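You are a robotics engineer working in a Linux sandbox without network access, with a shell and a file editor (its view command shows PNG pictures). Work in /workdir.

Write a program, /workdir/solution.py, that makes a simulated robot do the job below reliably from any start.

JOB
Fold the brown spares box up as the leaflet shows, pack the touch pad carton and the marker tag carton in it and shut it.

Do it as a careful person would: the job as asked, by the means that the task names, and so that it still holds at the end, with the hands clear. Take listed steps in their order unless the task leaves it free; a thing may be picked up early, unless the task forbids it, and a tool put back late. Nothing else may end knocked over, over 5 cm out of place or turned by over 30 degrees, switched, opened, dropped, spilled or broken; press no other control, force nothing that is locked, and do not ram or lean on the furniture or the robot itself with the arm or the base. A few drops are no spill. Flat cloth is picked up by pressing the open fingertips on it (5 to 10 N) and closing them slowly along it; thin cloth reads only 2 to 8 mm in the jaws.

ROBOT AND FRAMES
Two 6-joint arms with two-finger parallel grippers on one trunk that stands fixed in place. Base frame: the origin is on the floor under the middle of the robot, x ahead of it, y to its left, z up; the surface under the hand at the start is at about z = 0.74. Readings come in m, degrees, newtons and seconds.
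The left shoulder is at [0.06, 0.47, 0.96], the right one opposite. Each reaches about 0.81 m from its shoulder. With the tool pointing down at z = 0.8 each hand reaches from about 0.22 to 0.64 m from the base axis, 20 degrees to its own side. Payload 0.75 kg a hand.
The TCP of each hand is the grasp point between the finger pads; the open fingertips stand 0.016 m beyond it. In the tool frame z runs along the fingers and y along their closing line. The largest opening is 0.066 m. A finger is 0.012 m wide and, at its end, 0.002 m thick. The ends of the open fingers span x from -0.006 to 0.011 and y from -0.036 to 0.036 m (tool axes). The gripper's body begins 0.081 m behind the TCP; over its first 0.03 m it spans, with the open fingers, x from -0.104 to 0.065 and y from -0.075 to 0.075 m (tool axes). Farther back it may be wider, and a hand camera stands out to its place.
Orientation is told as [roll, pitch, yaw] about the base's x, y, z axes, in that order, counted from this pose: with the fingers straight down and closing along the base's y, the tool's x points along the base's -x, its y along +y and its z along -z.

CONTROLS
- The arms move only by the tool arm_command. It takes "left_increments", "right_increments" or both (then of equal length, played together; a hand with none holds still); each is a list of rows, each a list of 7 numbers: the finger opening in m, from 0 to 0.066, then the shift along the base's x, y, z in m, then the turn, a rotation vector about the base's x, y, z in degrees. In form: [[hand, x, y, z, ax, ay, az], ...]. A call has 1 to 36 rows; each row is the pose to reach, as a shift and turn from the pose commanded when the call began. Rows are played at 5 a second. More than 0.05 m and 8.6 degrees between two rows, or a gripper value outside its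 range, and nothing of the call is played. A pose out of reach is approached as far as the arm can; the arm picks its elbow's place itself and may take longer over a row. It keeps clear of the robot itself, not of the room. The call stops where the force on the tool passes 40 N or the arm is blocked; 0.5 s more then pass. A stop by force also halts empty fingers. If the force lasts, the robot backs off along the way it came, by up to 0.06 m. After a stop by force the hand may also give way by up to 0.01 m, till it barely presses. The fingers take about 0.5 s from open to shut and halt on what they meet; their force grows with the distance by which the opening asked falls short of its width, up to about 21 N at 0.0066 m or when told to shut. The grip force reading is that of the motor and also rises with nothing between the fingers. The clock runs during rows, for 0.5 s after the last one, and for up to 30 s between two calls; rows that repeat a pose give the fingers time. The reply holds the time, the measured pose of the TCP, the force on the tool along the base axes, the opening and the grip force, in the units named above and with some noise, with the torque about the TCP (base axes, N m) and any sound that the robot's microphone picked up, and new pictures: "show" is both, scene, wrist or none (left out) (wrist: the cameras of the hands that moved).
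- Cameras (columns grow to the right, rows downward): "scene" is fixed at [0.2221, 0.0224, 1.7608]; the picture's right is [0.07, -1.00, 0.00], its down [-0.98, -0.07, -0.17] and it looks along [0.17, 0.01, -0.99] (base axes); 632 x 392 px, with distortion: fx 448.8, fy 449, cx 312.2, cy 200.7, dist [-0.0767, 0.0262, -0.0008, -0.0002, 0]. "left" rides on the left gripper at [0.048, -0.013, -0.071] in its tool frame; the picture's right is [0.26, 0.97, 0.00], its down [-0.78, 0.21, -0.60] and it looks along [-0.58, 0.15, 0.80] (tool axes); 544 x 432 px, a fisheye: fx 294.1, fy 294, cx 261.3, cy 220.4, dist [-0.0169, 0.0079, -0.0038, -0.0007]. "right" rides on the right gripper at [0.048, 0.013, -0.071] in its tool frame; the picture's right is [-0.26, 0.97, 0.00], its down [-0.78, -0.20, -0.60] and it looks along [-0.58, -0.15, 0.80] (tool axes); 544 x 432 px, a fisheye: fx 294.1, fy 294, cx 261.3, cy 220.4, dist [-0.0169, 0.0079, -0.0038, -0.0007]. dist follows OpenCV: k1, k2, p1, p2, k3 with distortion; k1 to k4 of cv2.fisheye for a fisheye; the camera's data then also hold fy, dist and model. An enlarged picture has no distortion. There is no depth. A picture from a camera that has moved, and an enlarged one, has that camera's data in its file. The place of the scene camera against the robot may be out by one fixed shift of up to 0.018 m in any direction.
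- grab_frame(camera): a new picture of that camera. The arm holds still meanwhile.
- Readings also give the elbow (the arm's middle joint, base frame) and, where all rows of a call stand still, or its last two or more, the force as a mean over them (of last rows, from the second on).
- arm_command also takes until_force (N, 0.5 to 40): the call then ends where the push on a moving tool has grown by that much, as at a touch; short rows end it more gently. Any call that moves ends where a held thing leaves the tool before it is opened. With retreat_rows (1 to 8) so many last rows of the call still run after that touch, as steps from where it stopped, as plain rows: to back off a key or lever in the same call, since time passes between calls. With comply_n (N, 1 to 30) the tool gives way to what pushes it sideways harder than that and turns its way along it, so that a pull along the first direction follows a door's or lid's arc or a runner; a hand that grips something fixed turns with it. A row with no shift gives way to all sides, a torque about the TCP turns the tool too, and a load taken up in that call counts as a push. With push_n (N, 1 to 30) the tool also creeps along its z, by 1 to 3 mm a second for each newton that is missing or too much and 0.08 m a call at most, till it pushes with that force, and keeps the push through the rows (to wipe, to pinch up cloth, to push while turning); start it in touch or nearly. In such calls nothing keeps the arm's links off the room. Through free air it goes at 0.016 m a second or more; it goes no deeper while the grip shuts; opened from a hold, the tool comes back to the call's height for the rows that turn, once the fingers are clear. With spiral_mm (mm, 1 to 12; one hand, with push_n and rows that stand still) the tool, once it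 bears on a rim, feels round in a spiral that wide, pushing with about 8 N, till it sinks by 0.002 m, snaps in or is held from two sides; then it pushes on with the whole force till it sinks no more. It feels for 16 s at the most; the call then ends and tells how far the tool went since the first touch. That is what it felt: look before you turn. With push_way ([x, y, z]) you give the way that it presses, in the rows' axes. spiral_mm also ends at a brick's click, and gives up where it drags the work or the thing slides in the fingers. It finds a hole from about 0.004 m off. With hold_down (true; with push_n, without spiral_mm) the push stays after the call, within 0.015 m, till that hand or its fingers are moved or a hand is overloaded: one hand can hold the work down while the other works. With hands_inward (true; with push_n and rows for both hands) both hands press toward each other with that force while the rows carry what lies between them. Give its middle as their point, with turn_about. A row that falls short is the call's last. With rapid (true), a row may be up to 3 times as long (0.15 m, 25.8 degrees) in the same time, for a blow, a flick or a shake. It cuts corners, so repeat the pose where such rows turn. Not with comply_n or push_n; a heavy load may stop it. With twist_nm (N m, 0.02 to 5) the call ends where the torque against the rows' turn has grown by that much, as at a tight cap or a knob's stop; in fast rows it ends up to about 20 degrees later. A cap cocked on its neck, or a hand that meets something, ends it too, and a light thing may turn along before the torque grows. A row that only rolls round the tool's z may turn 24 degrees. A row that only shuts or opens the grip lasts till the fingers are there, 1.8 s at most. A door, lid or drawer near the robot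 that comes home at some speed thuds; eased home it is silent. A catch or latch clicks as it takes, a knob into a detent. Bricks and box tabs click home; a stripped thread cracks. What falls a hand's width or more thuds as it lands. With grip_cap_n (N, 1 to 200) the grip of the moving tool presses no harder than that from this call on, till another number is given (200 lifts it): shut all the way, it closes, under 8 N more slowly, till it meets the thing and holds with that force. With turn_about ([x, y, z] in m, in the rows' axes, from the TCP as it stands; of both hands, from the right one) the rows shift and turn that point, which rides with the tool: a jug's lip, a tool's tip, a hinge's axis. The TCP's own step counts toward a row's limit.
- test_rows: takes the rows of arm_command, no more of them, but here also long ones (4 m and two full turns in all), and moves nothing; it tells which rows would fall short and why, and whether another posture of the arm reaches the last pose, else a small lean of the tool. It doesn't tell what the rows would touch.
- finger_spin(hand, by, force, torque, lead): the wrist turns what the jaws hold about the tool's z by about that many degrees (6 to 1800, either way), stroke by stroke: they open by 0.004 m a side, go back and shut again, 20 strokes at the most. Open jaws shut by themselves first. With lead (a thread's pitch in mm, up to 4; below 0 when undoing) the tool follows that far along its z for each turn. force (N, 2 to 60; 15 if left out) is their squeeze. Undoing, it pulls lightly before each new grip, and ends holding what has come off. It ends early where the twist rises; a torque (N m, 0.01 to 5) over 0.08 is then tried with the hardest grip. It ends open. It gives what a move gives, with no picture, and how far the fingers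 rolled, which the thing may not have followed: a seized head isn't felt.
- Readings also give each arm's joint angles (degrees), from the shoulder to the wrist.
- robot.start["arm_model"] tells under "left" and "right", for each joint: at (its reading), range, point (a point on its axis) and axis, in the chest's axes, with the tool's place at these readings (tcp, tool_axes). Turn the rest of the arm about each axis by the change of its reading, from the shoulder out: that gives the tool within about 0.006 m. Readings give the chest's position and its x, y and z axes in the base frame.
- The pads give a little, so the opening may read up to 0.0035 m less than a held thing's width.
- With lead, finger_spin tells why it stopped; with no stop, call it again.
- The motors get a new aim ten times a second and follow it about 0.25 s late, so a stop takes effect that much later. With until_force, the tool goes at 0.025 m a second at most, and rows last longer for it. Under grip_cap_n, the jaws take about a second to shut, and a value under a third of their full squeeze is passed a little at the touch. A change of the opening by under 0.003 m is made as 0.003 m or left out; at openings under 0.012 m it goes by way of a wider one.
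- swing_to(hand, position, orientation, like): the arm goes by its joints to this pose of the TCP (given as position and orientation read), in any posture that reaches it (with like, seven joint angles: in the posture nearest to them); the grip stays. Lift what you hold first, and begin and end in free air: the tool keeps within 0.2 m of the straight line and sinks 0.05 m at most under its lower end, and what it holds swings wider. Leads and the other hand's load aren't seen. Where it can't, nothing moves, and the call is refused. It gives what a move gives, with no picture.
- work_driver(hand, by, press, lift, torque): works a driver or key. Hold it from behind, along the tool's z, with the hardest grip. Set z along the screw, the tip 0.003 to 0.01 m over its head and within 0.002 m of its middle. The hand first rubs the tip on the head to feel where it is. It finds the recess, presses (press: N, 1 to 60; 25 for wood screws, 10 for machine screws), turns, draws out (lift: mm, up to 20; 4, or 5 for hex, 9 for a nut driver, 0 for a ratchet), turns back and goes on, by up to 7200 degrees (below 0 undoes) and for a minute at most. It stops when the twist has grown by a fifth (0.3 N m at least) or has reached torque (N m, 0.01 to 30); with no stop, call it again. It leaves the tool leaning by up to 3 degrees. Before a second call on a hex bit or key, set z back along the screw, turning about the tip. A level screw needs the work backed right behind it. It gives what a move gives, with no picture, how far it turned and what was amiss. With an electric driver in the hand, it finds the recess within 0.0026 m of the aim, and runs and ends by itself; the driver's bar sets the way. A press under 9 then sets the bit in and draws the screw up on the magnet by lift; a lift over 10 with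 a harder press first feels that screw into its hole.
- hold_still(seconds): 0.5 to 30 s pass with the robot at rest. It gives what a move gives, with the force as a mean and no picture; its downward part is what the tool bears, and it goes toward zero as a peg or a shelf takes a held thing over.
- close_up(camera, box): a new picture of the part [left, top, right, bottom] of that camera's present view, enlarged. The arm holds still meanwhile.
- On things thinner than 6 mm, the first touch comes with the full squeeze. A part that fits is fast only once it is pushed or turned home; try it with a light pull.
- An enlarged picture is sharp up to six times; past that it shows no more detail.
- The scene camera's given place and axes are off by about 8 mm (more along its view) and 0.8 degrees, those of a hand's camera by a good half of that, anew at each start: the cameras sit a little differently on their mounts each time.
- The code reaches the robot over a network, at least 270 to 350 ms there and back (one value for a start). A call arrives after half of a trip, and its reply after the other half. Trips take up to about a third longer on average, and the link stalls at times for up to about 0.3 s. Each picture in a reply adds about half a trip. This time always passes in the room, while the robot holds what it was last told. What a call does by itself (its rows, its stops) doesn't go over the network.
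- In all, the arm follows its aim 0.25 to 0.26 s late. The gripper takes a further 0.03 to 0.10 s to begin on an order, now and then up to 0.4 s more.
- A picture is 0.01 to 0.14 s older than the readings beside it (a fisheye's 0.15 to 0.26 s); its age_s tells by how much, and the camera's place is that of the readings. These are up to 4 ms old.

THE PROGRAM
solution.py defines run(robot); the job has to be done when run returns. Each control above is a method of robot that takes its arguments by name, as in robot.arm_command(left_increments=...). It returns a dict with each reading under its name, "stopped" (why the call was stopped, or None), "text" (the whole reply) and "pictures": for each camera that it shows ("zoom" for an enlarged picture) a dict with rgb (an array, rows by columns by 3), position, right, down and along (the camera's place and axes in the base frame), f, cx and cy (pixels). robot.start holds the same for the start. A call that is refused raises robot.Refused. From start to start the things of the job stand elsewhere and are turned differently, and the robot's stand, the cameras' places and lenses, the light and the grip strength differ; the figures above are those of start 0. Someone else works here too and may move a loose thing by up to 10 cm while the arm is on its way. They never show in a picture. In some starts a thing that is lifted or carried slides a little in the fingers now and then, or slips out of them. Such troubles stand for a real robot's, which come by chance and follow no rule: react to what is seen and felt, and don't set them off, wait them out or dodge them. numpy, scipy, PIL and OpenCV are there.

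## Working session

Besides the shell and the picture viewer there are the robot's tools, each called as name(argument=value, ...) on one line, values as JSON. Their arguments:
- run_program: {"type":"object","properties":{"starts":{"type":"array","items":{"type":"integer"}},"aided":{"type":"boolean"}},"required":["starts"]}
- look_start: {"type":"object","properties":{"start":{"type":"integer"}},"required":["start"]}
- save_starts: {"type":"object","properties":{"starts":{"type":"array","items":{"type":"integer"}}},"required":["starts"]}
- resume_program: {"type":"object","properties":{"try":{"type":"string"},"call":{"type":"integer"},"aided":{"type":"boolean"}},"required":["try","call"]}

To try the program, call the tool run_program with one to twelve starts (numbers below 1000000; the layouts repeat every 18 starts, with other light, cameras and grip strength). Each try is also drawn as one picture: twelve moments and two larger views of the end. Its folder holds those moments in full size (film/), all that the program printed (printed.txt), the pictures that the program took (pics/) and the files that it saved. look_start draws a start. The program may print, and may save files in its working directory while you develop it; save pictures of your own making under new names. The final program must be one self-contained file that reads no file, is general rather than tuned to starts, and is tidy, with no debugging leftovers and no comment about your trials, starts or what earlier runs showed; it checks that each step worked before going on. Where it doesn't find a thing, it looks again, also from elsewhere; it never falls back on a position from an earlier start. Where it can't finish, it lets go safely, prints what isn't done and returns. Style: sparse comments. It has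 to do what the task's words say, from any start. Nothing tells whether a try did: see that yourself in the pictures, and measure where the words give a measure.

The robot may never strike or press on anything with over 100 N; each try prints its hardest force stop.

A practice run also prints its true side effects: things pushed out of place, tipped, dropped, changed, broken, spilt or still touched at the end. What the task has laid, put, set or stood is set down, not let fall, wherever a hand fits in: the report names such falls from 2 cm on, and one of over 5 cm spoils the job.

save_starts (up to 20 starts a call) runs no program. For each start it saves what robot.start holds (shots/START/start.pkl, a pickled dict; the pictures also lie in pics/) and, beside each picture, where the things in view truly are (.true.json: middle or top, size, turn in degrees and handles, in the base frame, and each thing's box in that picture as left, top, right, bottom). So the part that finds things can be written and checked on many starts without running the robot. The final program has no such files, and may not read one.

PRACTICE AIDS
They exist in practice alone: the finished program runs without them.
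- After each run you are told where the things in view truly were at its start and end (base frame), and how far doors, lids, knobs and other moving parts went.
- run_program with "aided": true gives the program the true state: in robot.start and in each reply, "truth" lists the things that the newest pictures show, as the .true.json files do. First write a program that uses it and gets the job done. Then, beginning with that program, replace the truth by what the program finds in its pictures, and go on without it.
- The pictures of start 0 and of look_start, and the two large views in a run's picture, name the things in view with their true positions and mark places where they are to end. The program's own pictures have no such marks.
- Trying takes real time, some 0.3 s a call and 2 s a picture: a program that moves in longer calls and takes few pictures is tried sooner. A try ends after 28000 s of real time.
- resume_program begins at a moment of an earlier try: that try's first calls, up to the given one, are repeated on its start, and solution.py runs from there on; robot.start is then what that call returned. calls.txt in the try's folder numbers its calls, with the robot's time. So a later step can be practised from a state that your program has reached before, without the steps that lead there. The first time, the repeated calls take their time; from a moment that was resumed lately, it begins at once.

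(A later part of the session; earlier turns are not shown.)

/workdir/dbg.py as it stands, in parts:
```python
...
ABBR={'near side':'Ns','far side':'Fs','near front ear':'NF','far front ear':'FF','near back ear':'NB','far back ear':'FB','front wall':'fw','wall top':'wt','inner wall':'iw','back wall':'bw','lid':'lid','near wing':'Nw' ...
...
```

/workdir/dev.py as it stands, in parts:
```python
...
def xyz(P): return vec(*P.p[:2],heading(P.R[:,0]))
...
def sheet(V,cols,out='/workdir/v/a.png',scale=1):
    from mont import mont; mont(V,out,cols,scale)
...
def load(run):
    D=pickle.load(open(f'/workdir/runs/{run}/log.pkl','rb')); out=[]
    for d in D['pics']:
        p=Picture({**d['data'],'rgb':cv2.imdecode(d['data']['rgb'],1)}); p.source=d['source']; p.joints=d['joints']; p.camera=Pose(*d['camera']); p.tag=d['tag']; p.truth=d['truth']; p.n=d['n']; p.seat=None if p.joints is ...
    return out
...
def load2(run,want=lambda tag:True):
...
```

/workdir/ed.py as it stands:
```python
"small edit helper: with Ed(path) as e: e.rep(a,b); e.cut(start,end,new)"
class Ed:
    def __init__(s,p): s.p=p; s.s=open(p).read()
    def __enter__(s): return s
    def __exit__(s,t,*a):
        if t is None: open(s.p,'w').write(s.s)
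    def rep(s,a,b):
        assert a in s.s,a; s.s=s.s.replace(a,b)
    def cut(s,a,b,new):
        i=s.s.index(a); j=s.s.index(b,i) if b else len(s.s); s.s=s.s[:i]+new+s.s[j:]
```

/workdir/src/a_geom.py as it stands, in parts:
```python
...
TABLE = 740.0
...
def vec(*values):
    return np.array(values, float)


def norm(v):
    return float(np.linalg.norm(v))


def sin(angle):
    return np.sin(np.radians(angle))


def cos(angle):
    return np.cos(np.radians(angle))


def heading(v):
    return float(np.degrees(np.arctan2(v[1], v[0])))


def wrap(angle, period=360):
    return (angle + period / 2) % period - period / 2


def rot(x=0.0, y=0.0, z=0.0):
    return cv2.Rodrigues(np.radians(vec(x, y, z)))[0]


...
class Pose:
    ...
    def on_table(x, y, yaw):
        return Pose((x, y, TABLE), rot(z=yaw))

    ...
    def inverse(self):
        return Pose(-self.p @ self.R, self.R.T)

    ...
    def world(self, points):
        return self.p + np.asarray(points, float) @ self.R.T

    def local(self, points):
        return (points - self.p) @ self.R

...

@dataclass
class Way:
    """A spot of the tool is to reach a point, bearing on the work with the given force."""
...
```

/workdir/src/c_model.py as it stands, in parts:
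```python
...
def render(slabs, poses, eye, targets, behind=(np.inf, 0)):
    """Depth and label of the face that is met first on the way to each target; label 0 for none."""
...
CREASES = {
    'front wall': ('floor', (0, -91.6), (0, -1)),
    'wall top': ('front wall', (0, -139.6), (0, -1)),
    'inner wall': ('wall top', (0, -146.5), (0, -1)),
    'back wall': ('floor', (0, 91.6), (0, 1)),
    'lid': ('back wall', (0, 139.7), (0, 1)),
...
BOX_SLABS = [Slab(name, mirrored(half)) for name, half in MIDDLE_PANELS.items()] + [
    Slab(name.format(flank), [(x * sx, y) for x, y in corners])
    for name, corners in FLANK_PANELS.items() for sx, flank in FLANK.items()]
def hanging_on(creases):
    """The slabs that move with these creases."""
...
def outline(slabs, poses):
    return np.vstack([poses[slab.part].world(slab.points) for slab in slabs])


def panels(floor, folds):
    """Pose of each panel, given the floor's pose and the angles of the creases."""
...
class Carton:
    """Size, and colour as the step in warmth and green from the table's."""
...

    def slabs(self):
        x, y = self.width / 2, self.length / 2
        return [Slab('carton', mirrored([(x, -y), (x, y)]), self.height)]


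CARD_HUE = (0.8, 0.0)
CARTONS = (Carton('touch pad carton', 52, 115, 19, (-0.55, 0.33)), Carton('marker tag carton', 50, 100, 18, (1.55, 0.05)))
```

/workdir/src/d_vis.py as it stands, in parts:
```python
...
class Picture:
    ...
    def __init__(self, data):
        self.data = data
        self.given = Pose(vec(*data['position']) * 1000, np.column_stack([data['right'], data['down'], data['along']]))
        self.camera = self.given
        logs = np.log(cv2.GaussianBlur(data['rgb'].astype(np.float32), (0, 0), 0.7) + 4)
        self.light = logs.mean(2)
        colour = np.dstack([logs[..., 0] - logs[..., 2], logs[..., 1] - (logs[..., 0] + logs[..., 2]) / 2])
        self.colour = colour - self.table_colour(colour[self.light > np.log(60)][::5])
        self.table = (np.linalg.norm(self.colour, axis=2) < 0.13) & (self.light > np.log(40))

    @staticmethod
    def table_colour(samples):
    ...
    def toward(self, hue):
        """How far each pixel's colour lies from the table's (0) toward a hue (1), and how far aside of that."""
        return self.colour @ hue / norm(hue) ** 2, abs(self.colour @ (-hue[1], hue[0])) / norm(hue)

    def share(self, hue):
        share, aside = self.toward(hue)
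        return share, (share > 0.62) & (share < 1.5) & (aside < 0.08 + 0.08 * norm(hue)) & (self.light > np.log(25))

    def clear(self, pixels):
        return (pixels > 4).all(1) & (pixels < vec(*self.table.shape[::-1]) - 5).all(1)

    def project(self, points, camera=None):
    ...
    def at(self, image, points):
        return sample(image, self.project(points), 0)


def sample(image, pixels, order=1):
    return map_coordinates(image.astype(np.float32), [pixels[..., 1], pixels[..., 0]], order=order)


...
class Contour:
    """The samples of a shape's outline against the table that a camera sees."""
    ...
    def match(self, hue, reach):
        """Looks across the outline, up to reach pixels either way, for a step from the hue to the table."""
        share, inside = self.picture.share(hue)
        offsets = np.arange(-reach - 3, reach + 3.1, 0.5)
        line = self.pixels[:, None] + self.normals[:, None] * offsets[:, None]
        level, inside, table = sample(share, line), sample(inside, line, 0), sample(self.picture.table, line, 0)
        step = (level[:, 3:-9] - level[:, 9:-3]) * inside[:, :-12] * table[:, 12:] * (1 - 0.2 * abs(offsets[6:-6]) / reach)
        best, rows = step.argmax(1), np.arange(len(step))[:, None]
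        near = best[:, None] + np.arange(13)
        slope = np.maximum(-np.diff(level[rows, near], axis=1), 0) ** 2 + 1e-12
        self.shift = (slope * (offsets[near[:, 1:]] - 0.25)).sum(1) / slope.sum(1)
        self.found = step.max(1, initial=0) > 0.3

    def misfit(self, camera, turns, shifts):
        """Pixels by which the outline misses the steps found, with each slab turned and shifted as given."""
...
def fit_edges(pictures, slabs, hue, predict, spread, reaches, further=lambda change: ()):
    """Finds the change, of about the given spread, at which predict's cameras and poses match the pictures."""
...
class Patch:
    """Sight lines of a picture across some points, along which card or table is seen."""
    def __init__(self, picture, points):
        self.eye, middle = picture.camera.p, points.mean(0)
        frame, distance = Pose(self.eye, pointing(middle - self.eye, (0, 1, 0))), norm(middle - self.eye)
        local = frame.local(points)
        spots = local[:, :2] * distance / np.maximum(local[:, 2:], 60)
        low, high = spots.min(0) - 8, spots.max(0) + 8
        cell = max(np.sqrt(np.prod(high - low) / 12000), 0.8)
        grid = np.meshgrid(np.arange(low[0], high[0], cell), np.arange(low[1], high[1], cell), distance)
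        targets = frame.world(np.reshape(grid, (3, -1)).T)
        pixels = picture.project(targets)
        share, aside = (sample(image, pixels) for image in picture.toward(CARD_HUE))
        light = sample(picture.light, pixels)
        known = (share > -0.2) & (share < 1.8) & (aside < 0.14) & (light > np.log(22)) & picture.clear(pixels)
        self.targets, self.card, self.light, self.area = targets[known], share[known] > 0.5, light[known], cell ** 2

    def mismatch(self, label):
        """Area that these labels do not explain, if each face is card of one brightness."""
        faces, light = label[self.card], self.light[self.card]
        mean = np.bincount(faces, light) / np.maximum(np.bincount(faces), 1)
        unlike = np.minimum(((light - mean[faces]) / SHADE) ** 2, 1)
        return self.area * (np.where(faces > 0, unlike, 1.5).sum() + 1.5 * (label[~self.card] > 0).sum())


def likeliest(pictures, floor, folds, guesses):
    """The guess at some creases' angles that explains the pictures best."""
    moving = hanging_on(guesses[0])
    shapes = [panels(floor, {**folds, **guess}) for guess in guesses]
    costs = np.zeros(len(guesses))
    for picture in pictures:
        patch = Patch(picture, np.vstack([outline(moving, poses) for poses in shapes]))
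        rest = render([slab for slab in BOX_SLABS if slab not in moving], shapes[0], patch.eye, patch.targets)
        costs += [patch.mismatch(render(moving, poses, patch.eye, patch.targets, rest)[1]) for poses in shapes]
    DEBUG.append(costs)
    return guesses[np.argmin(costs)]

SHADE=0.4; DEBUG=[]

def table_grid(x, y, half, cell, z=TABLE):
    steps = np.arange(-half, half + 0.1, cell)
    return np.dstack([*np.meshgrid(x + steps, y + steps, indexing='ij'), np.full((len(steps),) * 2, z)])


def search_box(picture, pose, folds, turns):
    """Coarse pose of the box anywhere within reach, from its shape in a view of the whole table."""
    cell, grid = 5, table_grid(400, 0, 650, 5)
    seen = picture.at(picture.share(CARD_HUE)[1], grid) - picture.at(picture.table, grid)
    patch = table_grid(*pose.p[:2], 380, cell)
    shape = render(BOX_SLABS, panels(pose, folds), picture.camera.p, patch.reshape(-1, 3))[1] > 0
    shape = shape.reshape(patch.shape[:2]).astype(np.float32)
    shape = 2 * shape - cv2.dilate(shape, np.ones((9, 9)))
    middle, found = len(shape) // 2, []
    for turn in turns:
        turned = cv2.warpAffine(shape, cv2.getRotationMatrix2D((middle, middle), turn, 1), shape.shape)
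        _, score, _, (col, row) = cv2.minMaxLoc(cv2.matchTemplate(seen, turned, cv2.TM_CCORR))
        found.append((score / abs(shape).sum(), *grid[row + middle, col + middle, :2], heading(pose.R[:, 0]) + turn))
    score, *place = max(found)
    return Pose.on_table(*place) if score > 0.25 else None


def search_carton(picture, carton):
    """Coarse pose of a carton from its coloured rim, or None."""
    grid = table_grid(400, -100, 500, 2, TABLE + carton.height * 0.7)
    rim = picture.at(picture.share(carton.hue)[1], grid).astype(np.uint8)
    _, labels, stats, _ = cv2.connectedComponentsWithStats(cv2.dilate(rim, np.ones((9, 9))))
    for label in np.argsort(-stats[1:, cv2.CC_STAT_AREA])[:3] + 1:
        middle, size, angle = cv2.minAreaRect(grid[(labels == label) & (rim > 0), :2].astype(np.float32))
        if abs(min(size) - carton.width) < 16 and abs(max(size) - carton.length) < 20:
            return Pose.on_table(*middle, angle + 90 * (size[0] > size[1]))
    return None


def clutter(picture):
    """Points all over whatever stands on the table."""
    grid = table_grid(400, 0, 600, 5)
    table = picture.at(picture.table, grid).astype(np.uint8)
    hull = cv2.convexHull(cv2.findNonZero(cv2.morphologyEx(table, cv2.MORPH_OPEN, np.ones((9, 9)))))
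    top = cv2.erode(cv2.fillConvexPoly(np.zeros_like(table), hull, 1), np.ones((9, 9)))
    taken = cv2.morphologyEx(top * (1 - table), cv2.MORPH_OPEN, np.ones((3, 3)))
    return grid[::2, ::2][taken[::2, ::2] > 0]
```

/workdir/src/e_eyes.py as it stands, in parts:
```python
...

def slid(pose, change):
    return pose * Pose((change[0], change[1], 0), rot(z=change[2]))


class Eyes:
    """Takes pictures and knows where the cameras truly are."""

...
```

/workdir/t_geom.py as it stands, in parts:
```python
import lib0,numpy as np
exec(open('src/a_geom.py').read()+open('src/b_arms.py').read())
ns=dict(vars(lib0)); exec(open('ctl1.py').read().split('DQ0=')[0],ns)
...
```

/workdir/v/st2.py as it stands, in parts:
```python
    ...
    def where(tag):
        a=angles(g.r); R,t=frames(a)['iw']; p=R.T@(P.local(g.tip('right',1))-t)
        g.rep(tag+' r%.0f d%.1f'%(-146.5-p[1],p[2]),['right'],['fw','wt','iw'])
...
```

```bash
cd /workdir; python - <<'E'
from ed import Ed
with Ed('src/d_vis.py') as e:
    e.rep('''        self.table = (np.linalg.norm(self.colour, axis=2) < 0.13) & (self.light > np.log(40))
''','''        self.table = (np.linalg.norm(self.colour, axis=2) < 0.13) & (self.light > np.log(40))
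        self.sharp = cv2.GaussianBlur(abs(self.light - cv2.GaussianBlur(self.light, (0, 0), 1.5)), (0, 0), 1)
''')
    e.rep('''        self.found = step.max(1, initial=0) > 0.3
''','''        self.found = step.max(1, initial=0) > 0.3
        self.missed = ~self.found & (np.maximum(table.mean(1), inside.mean(1)) > 0.9)
''')
    e.cut('''        self.targets, self.card, self.light, self.area =''','def table_grid(','''        self.targets, self.card, self.light, self.area = targets[known], share[known] > 0.5, light[known], cell ** 2
        self.sharp = np.minimum(sample(picture.sharp, pixels[known]) / 0.1, 1)

    def mismatch(self, label):
        """Area that the labels do not explain: each face is card of one brightness, and its cut edges show sharply."""
        faces, light = label[self.card], self.light[self.card]
        mean = np.bincount(faces, light, 1) / np.maximum(np.bincount(faces, None, 1), 1)
        shading = np.where(faces > 0, np.minimum(2.2 * (light - mean[faces]) ** 2, 0.8), 1)
        edges = 6 * (0.45 - self.sharp[(label > 0) & (label % 2 == 0)])
        return self.area * (shading.sum() + edges.sum() + (label[~self.card] > 0).sum())


def likeliest(pictures, floor, folds, guesses):
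    """The guess at some creases' angles that explains the pictures best; where they tell nothing, the nearest."""
    moving = hanging_on(guesses[0])
    shapes = [panels(floor, {**folds, **guess}) for guess in guesses]
    costs = vec(*(sum(abs(angle - folds[name]) for name, angle in guess.items()) for guess in guesses)) * 4
    for picture in pictures:
        patch = Patch(picture, np.vstack([outline(moving, poses) for poses in shapes]))
        rest = render([slab for slab in BOX_SLABS if slab not in moving], shapes[0], patch.eye, patch.targets)
        costs += [patch.mismatch(render(moving, poses, patch.eye, patch.targets, rest)[1]) for poses in shapes]
    return guesses[np.argmin(costs)]


def rough_guesses(crease):
    if crease == 'front wall':
        curls = (0, 0), (20, 10), (40, 20), (55, 30), (55, 60), (70, 80), (83, 96)
        return [{crease: a, 'wall top': b, 'inner wall': c} for a in range(0, 91, 10) for b, c in curls]
    if crease == 'back wall':
        return [{crease: a, 'lid': b} for a in range(-2, 91, 10) for b in range(-8, 95, 10)]
    return [{crease: a} for a in range(-45 if 'ear' in crease else -3, 106, 3)]


def close_guesses(folds, names, step):
    steps = np.arange(-3, 4) if len(names) == 1 else (-1, 0, 1)
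    return [{name: folds[name] + step * k for name, k in zip(names, ks)} for ks in product(steps, repeat=len(names))]


def agreement(contours):
    """The share of the predicted outline that the pictures confirm, of what they can tell."""
    found, missed = (sum(getattr(contour, kind).sum() for contour in contours) for kind in ('found', 'missed'))
    return found / (found + missed + 5)


def fit_box(pictures, pose, folds, reaches, slabs=BOX_SLABS, loose=()):
    """Pose of the box and angles of its loose creases from its outline, and how well they agree with it."""
    def state(change):
        return slid(pose, change), {**folds, **{name: folds[name] + turn for name, turn in zip(loose, change[3:])}}

    def predict(change):
        return [picture.camera for picture in pictures], panels(*state(change))

    change, contours = fit_edges(pictures, slabs, CARD_HUE, predict, vec(15, 15, 4, *[1] * len(loose)), reaches)
    return *state(change), agreement(contours)


def measure_box(pictures, pose, folds, worked):
    """Like fit_box, where the worked creases may stand at any angle."""
    pose, folds, _ = fit_box(pictures, pose, folds, (30, 14, 6, 3), [s for s in BOX_SLABS if s not in hanging_on(worked)])
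    for crease in worked:
        guess = likeliest(pictures, pose, folds, rough_guesses(crease))
        folds.update(guess)
        for step in (4, 4, 2) * (len(guess) > 1):
            folds.update(likeliest(pictures, pose, folds, close_guesses(folds, guess, step)))
    pose, folds, fit = fit_box(pictures, pose, folds, (8, 4, 3), loose=list(CREASES))
    for crease in worked:
        if len(rough_guesses(crease)[0]) == 1:
            folds.update(likeliest(pictures, pose, folds, close_guesses(folds, [crease], 1)))
    return pose, folds, fit


''')
with Ed('src/e_eyes.py') as e:
    e.rep('''def slid(pose, change):
    return pose * Pose((change[0], change[1], 0), rot(z=change[2]))


''','')
with Ed('src/a_geom.py') as e:
    e.rep('''@dataclass
class Way:''','''def slid(pose, change):
    return pose * Pose((change[0], change[1], 0), rot(z=change[2]))


@dataclass
class Way:''')
E
cat > t.py <<'E'
from dev import *
W={'cal':[],'drag':[],'prise+1':['far side'],'side+1':['far side','far front ear','far back ear'],'prise-1':['near side'],'side-1':['near side','near front ear','near back ear'],
'ear+1+1':['far back ear'],'ear+1-1':['far front ear'],'ear-1+1':['near back ear'],'ear-1-1':['near front ear'],'front':['front wall'],'back':['back wall'],'wing+1':['far wing'],'wing-1':['near wing'],'flap':['flap'],'shut':['back wall','flap'],'press':['back wall'],'pack0':[],'pack1':[],'flap2':['flap'],'shut2':['back wall','flap'],'press2':['back wall']}
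for run in sys.argv[1:]:
    print(run); prev=None
    for g in load2(run,lambda t:t[:-1] in W and t.endswith('.')):
        t=time.time(); w=W[g['tag'][:-1]]; f=dict(g['folds'])
        if prev:  # carry own estimates on, but for what the step has set
            f={k:(v if abs(v-prev[1].get(k,0))>1e-6 else prev[0][k]) for k,v in f.items()}
        pose,f,fit=measure_box(g['pics'],g['box'],f,w); prev=(f,g['angles'])
        e={k:f[k]-g['angles'].get(k,0) for k in f}; d=xyz(g['pose'].inverse()*pose); d0=xyz(g['pose'].inverse()*g['box'])
        F=lambda v:np.array2string(v,formatter={'float':lambda v:'%.1f'%v})
        print('%-8s%.2f'%(g['tag'],fit),F(d),'from',F(d0) if abs(d0).max()>5 else '',' '.join('%s%.0f%+.0f'%(ABBR[k],g['angles'].get(k,0),v) for k,v in e.items() if abs(v)>2.5),'%.0fs'%(time.time()-t))
E
time python t.py 044_start17 049_start2 > /tmp/o1 & python t.py 044_start12 049_start5 > /tmp/o2; wait; cat /tmp/o1 /tmp/o2
```

```text
044_start17
cal.    0.99 [0.4 -0.1 0.1] from   0s
drag.   0.99 [0.1 -0.1 0.0] from [-0.0 -2.1 -12.5]  1s
drag.   0.99 [0.5 -0.2 -0.0] from [-1.9 -3.4 -6.0]  0s
drag.   0.99 [0.4 -0.3 -0.0] from   0s
prise+1.0.99 [0.5 -0.3 0.0] from  Fs26-5 1s
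side+1. 0.99 [0.5 -0.3 0.0] from   1s
prise-1.0.99 [0.7 -0.0 0.0] from   1s
side-1. 0.99 [0.8 0.1 0.1] from   2s
ear+1+1.0.99 [0.9 -0.4 0.0] from   1s
ear+1-1.0.99 [0.9 -0.3 0.0] from  FB84+4 1s
ear-1+1.0.99 [0.8 0.2 0.1] from  FB84+4 1s
ear-1-1.0.99 [0.9 -0.2 0.1] from  FB84+4 1s
front.  0.98 [1.3 0.4 0.2] from  Fs90+3 FB84+5 2s
back.   0.98 [1.4 0.3 0.3] from  lid2-3 Fs90+3 2s
wing+1. 0.98 [1.1 0.4 0.3] from  Fs90+3 1s
wing-1. 0.98 [1.4 0.1 0.2] from  fl-7+3 Fs90+3 FB88+3 1s
flap.   0.98 [1.4 0.6 0.3] from  Fs90+3 FB88+3 1s
pack0.  0.98 [1.3 0.5 0.2] from  Fs90+3 FB88+3 1s
pack1.  0.98 [1.3 0.7 0.1] from  Fs90+3 Ns90+3 FB88+4 1s
shut.   0.95 [1.4 -0.6 -0.2] from  fl91+5 Fs90+3 Ns89+3 3s
press.  0.97 [1.7 -0.3 -0.1] from  Fs90+3 Ns89+3 2s
049_start2
cal.    0.99 [0.3 -0.2 0.1] from   1s
drag.   0.99 [0.0 -0.3 -0.0] from [-19.9 -10.7 -5.4]  0s
drag.   0.99 [0.3 -0.3 -0.0] from   0s
prise+1.0.99 [0.5 -0.1 -0.0] from  Fs1-4 1s
prise+1.0.99 [0.3 -0.1 -0.0] from  Fs25-4 1s
side+1. 0.99 [0.5 -0.3 -0.0] from   1s
prise-1.0.99 [0.3 -0.2 0.1] from   1s
side-1. 0.99 [0.3 -0.1 -0.0] from   2s
ear+1+1.0.98 [0.3 -0.1 -0.0] from   1s
ear+1-1.0.99 [0.2 -0.1 -0.1] from   1s
ear-1+1.0.99 [0.2 0.1 -0.1] from   1s
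ear-1-1.0.99 [0.6 -0.1 -0.0] from   1s
front.  0.99 [0.8 0.2 0.1] from  wt81+4 iw98-4 NF90-5 2s
back.   0.99 [0.8 0.5 0.2] from  wt82+3 iw97-3 FB88-4 NF90-5 2s
back.   0.99 [0.8 0.7 0.2] from  wt82+3 iw97-3 bw7+4 lid75-4 FB88-4 NF90-5 2s
back.   0.99 [0.7 0.7 0.2] from [-5.1 1.3 1.5] wt82+3 iw97-3 bw7+3 lid75-3 Fw-1+3 FB88-4 NF90-4 2s
044_start12
cal.    0.99 [-0.4 -0.0 0.0] from   1s
drag.   0.99 [0.4 -0.0 0.1] from [-17.8 1.5 -2.9]  1s
drag.   0.99 [0.5 -0.2 0.1] from [-11.0 -0.2 -1.8]  1s
drag.   0.99 [0.4 -0.1 0.1] from [-8.9 -1.5 -1.4]  1s
prise+1.0.99 [0.4 0.2 0.1] from  Fs26-5 1s
side+1. 0.99 [0.4 0.2 0.1] from   2s
prise-1.0.99 [0.3 0.1 0.1] from [-5.2 1.4 -0.6]  2s
side-1. 0.99 [0.0 0.2 0.0] from   3s
ear+1+1.0.97 [-0.1 0.1 0.0] from  FF-22-4 2s
ear+1-1.0.98 [-0.7 -0.3 -0.0] from   1s
ear-1+1.0.99 [-0.2 0.2 0.1] from   2s
ear-1-1.0.99 [0.2 0.1 0.1] from [-6.0 -2.8 -2.6]  1s
front.  0.99 [0.4 0.2 0.2] from  wt81+10 iw98-10 Fs90+3 FB85+3 NF90-3 4s
back.   0.99 [1.0 1.2 0.4] from  wt85+6 iw94-6 bw39+5 lid2-6 NF90-3 4s
wing+1. 0.99 [1.1 1.6 0.4] from  wt85+6 iw94-6 lid-0-3 fl-6+3 Fs90+3 Fw85+4 NF90-3 2s
wing-1. 0.99 [1.0 1.7 0.3] from  wt84+7 iw95-7 Fw85+3 NF90-3 1s
flap.   0.99 [1.2 1.6 0.3] from  wt84+7 iw95-7 lid-0-3 fl45-3 Fw85+5 NF90-3 1s
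pack0.  0.99 [0.7 1.3 0.2] from  wt84+7 iw95-7 Fw85+5 NF90-3 1s
pack1.  0.99 [1.6 0.9 0.2] from  wt84+7 iw95-7 Fs90+3 Ns89+3 Fw85+3 NF90-3 1s
shut.   0.99 [0.7 -0.5 0.1] from  wt84+7 iw95-7 fl91+5 Nw88-3 NF90-3 3s
press.  0.99 [0.6 -0.7 0.1] from  fw89+3 wt84+7 iw95-7 Nw88-3 NF90-3 2s
049_start5
cal.    0.99 [0.1 -0.2 0.0] from   1s
drag.   0.99 [0.2 -0.4 0.0] from [-16.6 -11.9 -3.4]  1s
drag.   0.99 [-0.1 -0.4 -0.0] from   0s
prise+1.0.99 [0.0 -0.1 0.1] from   1s
side+1. 0.99 [-0.1 -0.4 0.0] from   1s
prise-1.0.99 [-0.1 -0.4 0.1] from   1s
side-1. 0.99 [0.3 -0.2 0.0] from   1s
ear+1+1.0.99 [-0.1 -0.1 0.1] from   1s
ear+1-1.0.99 [0.3 -0.2 0.1] from   1s
ear-1+1.0.99 [0.3 -0.2 0.0] from [-6.9 3.3 3.3]  1s
ear-1-1.0.99 [0.2 -0.2 0.0] from [-5.3 -4.5 -3.1]  1s
front.  0.99 [0.1 -0.9 0.1] from   2s
front.  0.99 [0.4 -0.5 0.2] from [-22.3 -28.9 -6.5] iw24+3 2s
front.  0.99 [-0.6 -0.4 -0.0] from [-10.3 11.2 5.8] wt57+5 iw32-4 3s
real	0m49.469s
user	0m48.232s
sys	0m0.603s
```

```bash
cd /workdir; cat > t2.py <<'E'
from dev import *
import dev
def mk(mode):
    def match(self, hue, reach):
        share, inside = self.picture.share(hue)
        offsets = np.arange(-reach - 3, reach + 3.1, 0.5)
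        line = self.pixels[:, None] + self.normals[:, None] * offsets[:, None]
        level, inside, table = sample(share, line), sample(inside, line, 0), sample(self.picture.table, line, 0)
        step = (level[:, 3:-9] - level[:, 9:-3]) * inside[:, :-12] * table[:, 12:] * (1 - 0.2 * abs(offsets[6:-6]) / reach)
        best, rows = step.argmax(1), np.arange(len(step))[:, None]
        near = best[:, None] + np.arange(13)
        lv=level[rows, near]; br=np.exp(sample(self.picture.light,line))[rows,near]
        if mode==0: slope = np.maximum(-np.diff(lv, axis=1), 0) ** 2
        if mode==1: slope = np.maximum(np.diff((lv[:,:1]-lv)*br, axis=1), 0) ** 2
        if mode==2: slope = np.maximum(np.diff((1-lv)*br, axis=1), 0) ** 2
        if mode==3: slope = np.maximum(np.diff((0.8-lv)*br, axis=1), 0) ** 2
        slope+=1e-12
        self.shift = (slope * (offsets[near[:, 1:]] - 0.25)).sum(1) / slope.sum(1)
        self.found = step.max(1, initial=0) > 0.3
        self.missed = ~self.found & (np.maximum(table.mean(1), inside.mean(1)) > 0.9)
    return match
for run in sys.argv[1:]:
  for g in load2(run,lambda t:t in('prise+1.','ear-1-1.','flap.','press.')):
    out='%-9s'%g['tag']
    for mode in range(4):
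        Contour.match=mk(mode)
        ch,cs=fit_edges(g['pics'],BOX_SLABS,CARD_HUE,lambda c:([p.camera for p in g['pics']],panels(slid(g['pose'],c),g['angles'])),vec(5,5,2),(6,3))
        s=np.concatenate([c.shift[c.found] for c in cs]); out+=' | %4.1f %4.1f %4.1f m%5.2f s%.2f'%(*ch,np.median(s),np.median(abs(s)))
    print(out)
E
python t2.py 044_start17 044_start12 044_start14
```

```text
prise+1.  |  0.4 -0.2 -0.0 m 0.03 s0.16 |  0.2 -0.2 -0.0 m 0.11 s0.21 |  0.2 -0.3 -0.0 m 0.13 s0.22 |  0.2 -0.2 -0.0 m 0.10 s0.20
ear-1-1.  |  0.4 -0.4  0.0 m-0.24 s0.38 |  0.3 -0.5  0.0 m-0.07 s0.24 |  0.3 -0.5  0.0 m-0.07 s0.27 |  0.3 -0.5  0.0 m-0.06 s0.24
flap.     |  1.1 -0.0  0.3 m-0.51 s0.55 |  0.3 -0.2  0.1 m-0.10 s0.28 |  0.2 -0.3  0.1 m-0.05 s0.27 |  0.3 -0.2  0.2 m-0.02 s0.24
press.    |  1.4 -0.7 -0.1 m-0.62 s0.62 |  0.4 -0.5 -0.1 m-0.17 s0.28 |  0.4 -0.5 -0.1 m-0.15 s0.29 |  0.4 -0.5 -0.1 m-0.15 s0.25
prise+1.  |  0.3  0.2  0.1 m-0.01 s0.16 |  0.2  0.3  0.1 m 0.06 s0.19 |  0.2  0.3  0.1 m 0.06 s0.20 |  0.2  0.3  0.1 m 0.06 s0.18
ear-1-1.  | -0.1  0.3  0.1 m-0.24 s0.31 | -0.1  0.3  0.1 m-0.08 s0.26 | -0.1  0.3  0.1 m-0.08 s0.27 | -0.1  0.3  0.1 m-0.07 s0.26
flap.     |  0.8  0.6  0.2 m-0.52 s0.52 |  0.5  0.4  0.2 m-0.08 s0.21 |  0.4  0.4  0.2 m-0.06 s0.22 |  0.5  0.3  0.2 m-0.01 s0.22
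press.    |  0.0  1.0  0.2 m-0.66 s0.66 | -0.1  0.1  0.1 m-0.20 s0.24 | -0.1 -0.0  0.1 m-0.15 s0.19 | -0.1 -0.2  0.1 m-0.12 s0.18
prise+1.  |  0.5  0.6 -0.0 m 0.01 s0.28 |  0.4  0.6 -0.0 m 0.04 s0.29 |  0.4  0.7 -0.0 m 0.05 s0.29 |  0.4  0.6 -0.0 m 0.04 s0.29
prise+1.  |  0.4  0.9 -0.2 m 0.08 s0.26 |  0.3  0.9 -0.2 m 0.10 s0.28 |  0.3  0.9 -0.2 m 0.11 s0.28 |  0.3  0.9 -0.2 m 0.10 s0.28
ear-1-1.  |  0.3  0.7 -0.0 m-0.21 s0.34 |  0.3  0.5 -0.0 m-0.04 s0.32 |  0.3  0.5 -0.0 m-0.05 s0.34 |  0.3  0.5 -0.0 m-0.04 s0.31
flap.     |  0.7  0.6  0.0 m-0.44 s0.54 |  0.3  0.2  0.1 m-0.11 s0.34 |  0.3  0.1  0.1 m-0.10 s0.33 |  0.3  0.2  0.1 m-0.06 s0.30
press.    |  0.6 -0.7 -0.3 m-0.55 s0.56 |  0.1 -0.7 -0.2 m-0.15 s0.29 |  0.1 -0.8 -0.2 m-0.13 s0.29 |  0.1 -0.7 -0.2 m-0.16 s0.28
```

```bash
cd /workdir; python - <<'E'
from ed import Ed
with Ed('src/d_vis.py') as e:
    e.rep('''        slope = np.maximum(-np.diff(level[rows, near], axis=1), 0) ** 2 + 1e-12
''','''        blend = (0.8 - level) * np.exp(sample(self.picture.light, line))
        slope = np.maximum(np.diff(blend[rows, near], axis=1), 0) ** 2 + 1e-12
''')
E
cat > t2.py <<'E'
from dev import *
rng=np.random.default_rng(0)
for run in sys.argv[1:]:
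  print(run)
  for g in load2(run,lambda t:not t.endswith('.') and t not in('cal','pack0','pack1','')):
    out='%-9s'%g['tag']; a=g['folds']; n=0
    for d in (0,0,10,20,20,50,50,100):
        th=rng.uniform(0,6.3); P=slid(g['box'],vec(d*np.cos(th),d*np.sin(th),0)); t=time.time()
        pose,_,fit=fit_box(g['pics'],P,a,(24,10,5)); m=norm(pose.p-P.p)
        if d==0:
            if n: continue
            cs=[Contour(p,p.camera,BOX_SLABS,panels(P,a)) for p in g['pics']]; [c.match(CARD_HUE,5) for c in cs]; n=sum(c.found.sum() for c in cs)
            out+=' n%3d %.2f %.1f/%.1f |'%(n,fit,m,xyz(P.inverse()*pose)[2])
        elif fit>0.7 and m<6: out+=' MISS%d(%.2f %.0f)'%(d,fit,m)
    print(out)
E
python t2.py 044_start17 >/tmp/o1 & python t2.py 044_start14 >/tmp/o2; wait; paste /tmp/o1 /tmp/o2 | column -t -s$'\t'
```

```text
bash: column: command not found
```

```bash
cat /tmp/o1 /tmp/o2
```

```text
044_start17
drag      n195 0.97 0.9/0.0 |
drag      n183 0.97 0.9/-0.1 |
drag      n172 0.97 1.1/-0.1 |
prise+1   n237 0.95 1.6/-0.1 |
side+1    n158 0.97 0.2/-0.1 |
prise-1   n175 0.96 0.4/-0.2 |
side-1    n138 0.96 1.4/0.1 |
ear+1+1   n154 0.97 0.5/-0.0 |
ear+1-1   n157 0.97 1.0/-0.2 |
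ear-1+1   n105 0.95 0.6/-0.1 |
ear-1-1   n114 0.96 0.7/-0.0 |
front     n201 0.97 1.5/-0.1 |
back      n203 0.98 1.0/0.2 |
wing+1    n165 0.97 0.7/0.1 |
wing-1    n183 0.92 1.3/-0.1 |
flap      n138 0.80 1.2/-0.2 |
shut      n 91 0.52 0.9/-0.1 |
press     n 90 0.95 0.9/-0.0 |
044_start14
drag      n138 0.93 0.8/-0.1 |
drag      n106 0.91 0.5/-0.2 |
drag      n115 0.78 1.6/-0.3 |
drag      n133 0.80 1.4/-0.3 |
drag      n131 0.80 1.6/-0.3 |
prise+1   n242 0.96 2.0/-0.2 |
prise+1   n240 0.96 1.2/-0.2 |
side+1    n155 0.96 1.5/-0.2 |
prise-1   n 89 0.86 1.3/-0.2 |
side-1    n 63 0.93 0.4/-0.2 |
ear+1+1   n 69 0.93 1.4/-0.2 |
ear+1-1   n 86 0.94 0.3/-0.2 |
ear-1+1   n 69 0.91 0.9/-0.2 |
ear-1-1   n 78 0.94 0.7/-0.3 |
front     n181 0.97 1.1/-0.1 |
back      n134 0.95 0.2/-0.0 |
wing+1    n145 0.97 0.7/0.2 |
wing-1    n175 0.91 1.3/-0.1 |
flap      n148 0.93 0.5/-0.1 |
shut      n 71 0.77 1.5/-0.5 |
press     n 52 0.91 2.1/-0.1 |
```

```bash
cd /workdir; cat > t2.py <<'E'
from dev import *
S={}
def stats(p,P,c,key):
    rim=np.array([(sx*(c.width/2-2.5),y,c.height) for sx in(1,-1) for y in np.linspace(-c.length/2+5,c.length/2-5,12)])
    mid=np.array([(sx*(c.width/2-9),y,c.height) for sx in(1,-1) for y in np.linspace(-c.length/2+12,c.length/2-12,12)])
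    sgn=np.sign(P.local(p.camera.p)[0]); side=np.array([(sgn*c.width/2,y,9) for y in np.linspace(-40,40,12)])
    r=[]
    for X in (rim,mid,side):
        px=p.project(P.world(X)); r+=[np.median(sample(p.colour[...,k],px)) for k in (0,1)]+[np.exp(np.median(sample(p.light,px)))]
    print(key,c.name[:5],p.source,np.array2string(np.array(r),formatter={'float':lambda v:'%5.2f'%v if v<5 else '%3.0f |'%v}))
for run in ('043_start11','044_start12','044_start14','044_start17'):
    for g in load2(run,lambda t:t in('pack0','pack1')):
        c=CARTONS[int(g['tag'][-1])]; T=[t for t in g['truth'] if t['name']==c.name]
        if not T: continue
        P=g['gauge']*Pose.on_table(T[0]['centre'][0]*1e3,T[0]['centre'][1]*1e3,T[0]['yaw'])
        for p in g['pics']: stats(p,P,c,run[-2:]+' %d'%p.table.shape[0])
E
python t2.py
```

```text
11 392 touch scene [-0.08  0.14 133 |  0.20  0.02 240 | -0.22  0.15 104 |]
11 389 touch scene [-0.18  0.19 109 |  0.27  0.01 236 | -0.27  0.16  86 |]
11 432 touch right [-0.65  0.43  74 |  0.29  0.00 192 | -0.28  0.21  95 |]
11 392 marke scene [ 0.80 -0.05 149 |  0.32  0.00 239 |  0.80 -0.08 115 |]
11 389 marke scene [ 1.00 -0.05 133 |  0.29  0.00 243 |  0.91 -0.08 104 |]
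11 432 marke right [ 2.15  0.25  62 |  0.35  0.01 165 |  1.46  0.03  56 |]
12 392 touch scene [ 0.03  0.11 109 |  0.22  0.02 180 | -0.45  0.27  49 |]
12 389 touch scene [-0.07  0.16  99 |  0.30  0.00 209 | -0.57  0.33  45 |]
12 432 touch right [-0.60  0.39  92 |  0.27 -0.01 227 | -0.09  0.09 131 |]
12 392 marke scene [ 0.75 -0.04 113 |  0.47 -0.03 180 |  1.18 -0.07  50 |]
12 389 marke scene [ 1.16 -0.05  98 |  0.40 -0.02 199 |  1.49 -0.02  45 |]
12 432 marke right [ 1.95  0.16  66 |  0.39  0.00 161 |  1.21 -0.05  83 |]
14 392 touch scene [-0.08  0.15  95 |  0.27  0.01 198 | -0.20  0.15  79 |]
14 389 touch scene [-0.17  0.20  87 |  0.30  0.00 205 | -0.23  0.15  75 |]
14 432 touch right [-0.56  0.39  69 |  0.35  0.00 178 | -0.50  0.39  54 |]
14 392 marke scene [ 0.98 -0.04 112 |  0.41 -0.02 206 |  0.80 -0.08  81 |]
14 389 marke scene [ 1.18 -0.04 104 |  0.38 -0.01 210 |  0.78 -0.09  75 |]
14 392 marke scene [ 0.81 -0.06 123 |  0.38 -0.02 209 |  0.88 -0.07  95 |]
14 389 marke scene [ 0.96 -0.06 118 |  0.35 -0.01 213 |  0.96 -0.07  83 |]
14 432 marke right [ 1.79  0.12  93 |  0.33 -0.00 215 |  0.91 -0.07 115 |]
17 392 touch scene [-0.12  0.17  93 |  0.27  0.01 201 | -0.28  0.15  66 |]
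17 389 touch scene [-0.38  0.29  75 |  0.31  0.00 191 | -0.29  0.15  52 |]
17 432 touch right [-0.35  0.27 106 |  0.28 -0.01 241 |  0.01  0.00 152 |]
17 392 marke scene [ 0.74 -0.07 123 |  0.40 -0.02 205 |  0.82 -0.08  80 |]
17 389 marke scene [ 1.11 -0.06  97 |  0.35 -0.01 193 |  1.18 -0.06  66 |]
17 392 marke scene [ 0.83 -0.06 127 |  0.39 -0.02 208 |  0.94 -0.08  70 |]
17 389 marke scene [ 1.18 -0.04  98 |  0.35 -0.01 196 |  1.40 -0.05  45 |]
17 432 marke right [ 1.11 -0.01 145 |  0.23 -0.01 234 |  0.95 -0.05 123 |]
```

```bash
cd /workdir; rm -f v/a.png; python - <<'E'
from dev import *
V=[]
for run in ('044_start14','044_start12'):
    G=load2(run,lambda t:t=='pack1'); P=[p for g in G for p in g['pics']][-3:]
    V+=[cv2.resize(cv2.cvtColor(p.data['rgb'],cv2.COLOR_RGB2BGR),None,fx=min(1,480/p.table.shape[1]),fy=min(1,480/p.table.shape[1]),interpolation=cv2.INTER_AREA) for p in P]
sheet(V,3)
E
```

```text
(no output)
```

View /workdir/v/a.png

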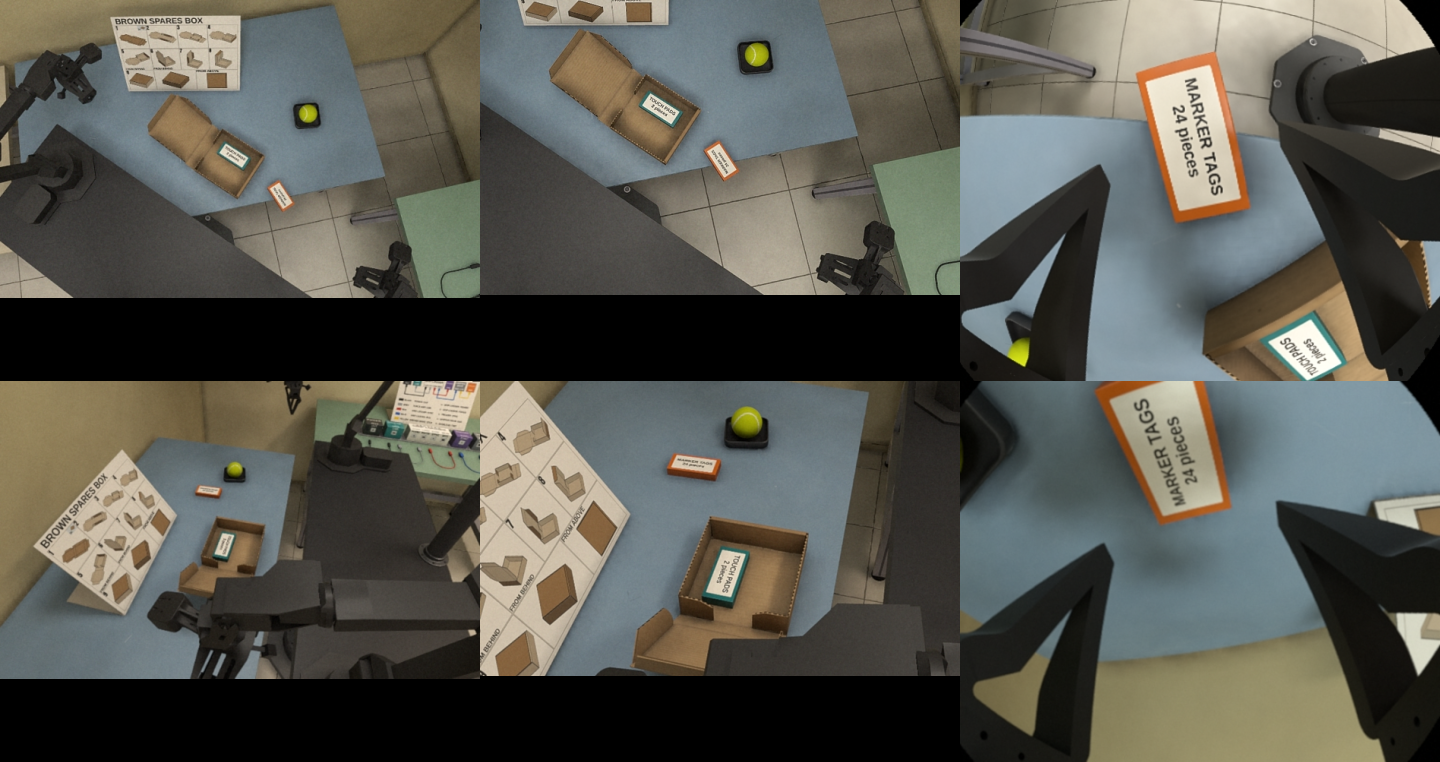

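```bash
cd /workdir; rm -f v/a.png; python - <<'E'
from dev import *
V=[]
for run in ('043_start11','044_start14'):
    for k in (0,1):
        g=load2(run,lambda t:t=='pack%d'%k)[-1]; p=g['pics'][-1]; c=CARTONS[k]; T=[t for t in g['truth'] if t['name']==c.name][0]; print(T['size'])
        P=g['gauge']*Pose.on_table(T['centre'][0]*1e3,T['centre'][1]*1e3,T['yaw'])
        X=np.dstack([*np.meshgrid(np.arange(-40,40,.25),np.arange(-70,70,.25),indexing='ij'),np.full((320,560),c.height)])
        px=p.project(P.world(X)).astype(np.float32); v=cv2.remap(cv2.cvtColor(p.data['rgb'],cv2.COLOR_RGB2BGR),px[...,0],px[...,1],1)
        w=(v.min(2)>v.min(2).max()*0.7); r=np.where(w[:,200:360].mean(1)>.3)[0]; cc=np.where(w[120:200].mean(0)>.5)[0]; print((r[[0,-1]]-160)/4,(cc[[0,-1]]-280)/4, v[160+int(c.width*2-10),280][::-1], v[160-int(c.width*2-10),280][::-1])
        V.append(v)
sheet(V,2,scale=.6)
import json
print([(n,[ (t['name'][:1],round(t['centre'][0]*1e3),round(t['centre'][1]*1e3)) for t in json.load(open(glob.glob(f'shots/{n}/pics/*scene.true.json')[0])) if t['name'] in ('touch pad carton','marker tag carton')]) for n in range(18)] if 1 else '')
E
```

```text
[0.052, 0.115, 0.019]
[-20.8  21. ] [-47.2  49.2] [ 58 104 101] [35 89 84]
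[0.05, 0.1, 0.018]
[-19.5  18.2] [-42.  41.] [133  58  13] [151  67  18]
[0.052, 0.115, 0.019]
[-19.8  20.5] [-46.8  15.2] [29 72 66] [38 89 83]
[0.05, 0.1, 0.018]
[-19.5  19.8] [-70.   40.5] [197  98  31] [196 111  66]Traceback (most recent call last):
  File "<stdin>", line 13, in <module>
TypeError: string indices must be integers, not 'str'
```

View /workdir/v/a.png

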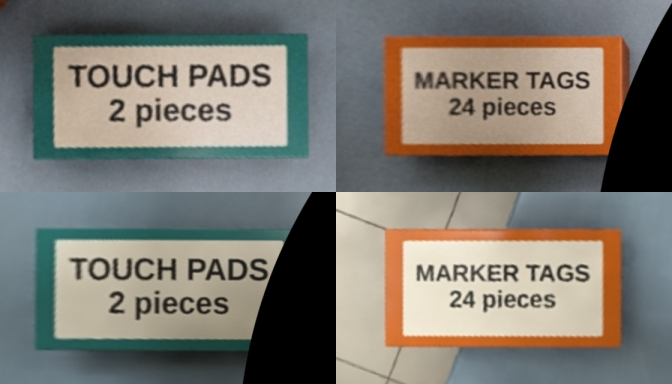

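```bash
cd /workdir; python - <<'E'
from ed import Ed
with Ed('src/d_vis.py') as e:
    e.cut('def search_carton(','def clutter(','''def best_match(maps, shapes, turns):
    """Score, cell and turn at which the shapes fit the maps best."""
    middle, found = len(shapes) // 2, []
    for turn in turns:
        turned = cv2.warpAffine(shapes, cv2.getRotationMatrix2D((middle, middle), turn, 1), shapes.shape[:2])
        _, score, _, (col, row) = cv2.minMaxLoc(cv2.matchTemplate(maps, turned, cv2.TM_CCORR))
        found.append((score / abs(shapes).sum(), (row + middle, col + middle), turn))
    return max(found)


def search_carton(picture, carton, middle, reach):
    """Pose of a carton within reach of a point, from its white label and coloured rim, and how well it fits."""
    grid = table_grid(*middle[:2], reach + 64, 2, middle[2] + carton.height)
    pixels = picture.project(grid)
    known = picture.clear(pixels.reshape(-1, 2)).reshape(grid.shape[:2]) & (picture.at(picture.light, grid) > np.log(32))
    share, aside = (sample(image, pixels) for image in picture.toward(carton.hue))
    white = (np.linalg.norm(picture.colour - WHITE_HUE, axis=2) < 0.2) & ~picture.table
    rim = np.clip(5 * share - 2, -1, 1) * (aside < 0.25 + 0.15 * share) - (aside >= 0.25 + 0.15 * share)
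    maps = np.dstack([2 * sample(white, pixels) - 1, rim]) * known[..., None]
    x, y = abs(table_grid(0, 0, 64, 2)[..., :2]).transpose(2, 0, 1)
    label, top = (np.clip(np.minimum(carton.width * kx - x, carton.length * ky - y) / 2 + 0.5, 0, 1) for kx, ky in ((0.4, 0.42), (0.5, 0.5)))
    shapes = np.dstack([2 * label - top, 2 * top - 2.5 * label])
    score, cell, turn = best_match(maps.astype(np.float32), shapes.astype(np.float32), range(0, 180, 3))
    return Pose((*grid[cell][:2], middle[2]), rot(z=turn)), score


''')
    e.cut('''    middle, found = len(shape) // 2, []''','def best_match(','''    score, cell, turn = best_match(seen, shape, turns)
    return Pose.on_table(*grid[cell][:2], heading(pose.R[:, 0]) + turn) if score > 0.25 else None


''')
    e.rep("cell, grid = 5, table_grid(400, 0, 650, 5)","grid = table_grid(400, 0, 650, 5)")
    e.rep("patch = table_grid(*pose.p[:2], 380, cell)","patch = table_grid(*pose.p[:2], 380, 5)")
with Ed('src/c_model.py') as e:
    e.rep("CARD_HUE = (0.8, 0.0)","CARD_HUE, WHITE_HUE = (0.8, 0.0), (0.32, 0.0)")
    e.rep("(-0.55, 0.33)), Carton('marker tag carton', 50, 100, 18, (1.55, 0.05)))","(-0.4, 0.35)), Carton('marker tag carton', 50, 100, 18, (1.9, 0.0)))")
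    e.cut('''
    def slabs(self):''','''

CARD_HUE''','')
E
sed -n '/^@dataclass/,$p' src/c_model.py; cat shots/3/pics/*scene.true.json | head -c 600; echo
cat > t2.py <<'E'
from dev import *
for run in sys.argv[1:]:
    G=load2(run,lambda t:t in('pack0','pack1','flap.','pack0.','pack1.')); last={}
    for g in G:
        for t in g['truth']: last[t['name']]=t
        for p in g['pics']:
            out='%s %-6s %-5s'%(run[-2:],g['tag'],p.source)
            for c in CARTONS:
                T=last.get(c.name)
                if not T: continue
                P=g['gauge']*Pose.on_table(T['centre'][0]*1e3,T['centre'][1]*1e3,T['yaw']); t=time.time()
                Q,s=search_carton(p,c,vec(450,-200,TABLE),330); d=xyz(P.inverse()*Q); d[2]=wrap(d[2],180)
                out+=' | %.2f '%s+('%4.0f %4.0f %3.0f'%tuple(d) if abs(d).max()<15 else '    wrong    ')
            print(out)
print(time.time()-t)
E
python t2.py 044_start17 >/tmp/o1 & python t2.py 044_start12 >/tmp/o2; wait; paste /tmp/o1 /tmp/o2
```

```text
@dataclass
class Carton:
    """Size, and colour as the step in warmth and green from the table's."""
    name: str
    width: float
    length: float
    height: float
    hue: tuple


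CARD_HUE, WHITE_HUE = (0.8, 0.0), (0.32, 0.0)
CARTONS = (Carton('touch pad carton', 52, 115, 19, (-0.4, 0.35)), Carton('marker tag carton', 50, 100, 18, (1.9, 0.0)))


{"time_s": 0.0, "things": [{"name": "brown spares box", "centre": [0.466, 0.038, 0.741], "size": [0.173, 0.183, 0.003], "yaw": 15.0, "tilt": 0, "foot_top_z": [0.74, 0.743], "box": [262, 136, 344, 210]}, {"name": "touch pad carton", "centre": [0.341, -0.302, 0.749], "size": [0.052, 0.115, 0.019], "yaw": -11.0, "tilt": 0, "foot_top_z": [0.74, 0.759], "box": [366, 252, 406, 298]}, {"name": "brown spares box inside", "top": [0.466, 0.04, 0.743], "size": [0.146, 0.146], "yaw": 15.0}, {"name": "marker tag carton", "centre": [0.533, -0.267, 0.749], "size": [0.05, 0.1, 0.018], "yaw": -124.0, "tilt": 0
17 flap.  left  | 0.57   -2   -0  -1 | 0.21     wrong    	12 flap.  left  | 0.54    4   -2   0 | 0.49    1    1  -2
17 flap.  right | 0.57    1    1  -1 | 0.48   -0   -0  -1	12 flap.  right | 0.79   -0    2   0 | 0.76   -1    1  -2
17 flap.  scene | 0.22     wrong     | 0.32     wrong    	12 flap.  scene | 0.60    3    0   0 | 0.63   -1    1  -2
17 pack0  scene | 0.59   -2   -0  -1 | 0.63   -2    1  -1	12 pack0  scene | 0.51    4   -2   0 | 0.51    1    1  -2
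17 pack0  scene | 0.78    1    1  -1 | 0.84   -2    1  -1	12 pack0  scene | 0.64    1    1   0 | 0.76   -1    1  -2
17 pack0  right | 0.74    2   -2  -1 | 0.28     wrong    	12 pack0  right | 0.74   -1   -0   0 | 0.29     wrong    
17 pack0. left  | 0.70   -1    3  -1 | 0.26     wrong    	12 pack0. left  | 0.65    2   -1   1 | 0.51    1    1   1
17 pack0. right | 0.74   -1   -1  -1 | 0.49   -0   -0  -1	12 pack0. right | 0.64   -0    0   1 | 0.75   -1    1  -2
17 pack0. scene | 0.80   -1    1  -1 | 0.32     wrong    	12 pack0. scene | 0.21     wrong     | 0.63    1    1  -2
17 pack1  scene | 0.41    1    1  -1 | 0.63   -2    1  -1	12 pack1  scene | 0.36    2   -1   1 | 0.50    1    1  -2
17 pack1  scene | 0.69   -1    1  -1 | 0.84   -2    1  -1	12 pack1  scene | 0.74   -0   -2   1 | 0.76   -1    1  -2
17 pack1  scene | 0.41    1    1  -1 | 0.68   -1   -0   1	12 pack1  right | 0.25     wrong     | 0.78   -1   -1  -2
17 pack1  scene | 0.69   -1    1  -1 | 0.86   -1   -0   1	12 pack1. left  | 0.66    2   -5   1 | 0.90   -1    5   0
17 pack1  right | 0.25     wrong     | 0.54    0   -3  -2	12 pack1. right | 0.63    2    1   1 | 0.87   -3   -3   0
17 pack1. left  | 0.68    0    2  -1 | 0.92    2   -2   0	12 pack1. scene | 0.20     wrong     | 0.36     wrong    
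17 pack1. right | 0.70    0   -0  -1 | 0.89    2    2   0	2.0012128353118896
17 pack1. scene | 0.78    0    2  -1 | 0.95    2   -0   0	
1.283611536026001	
```

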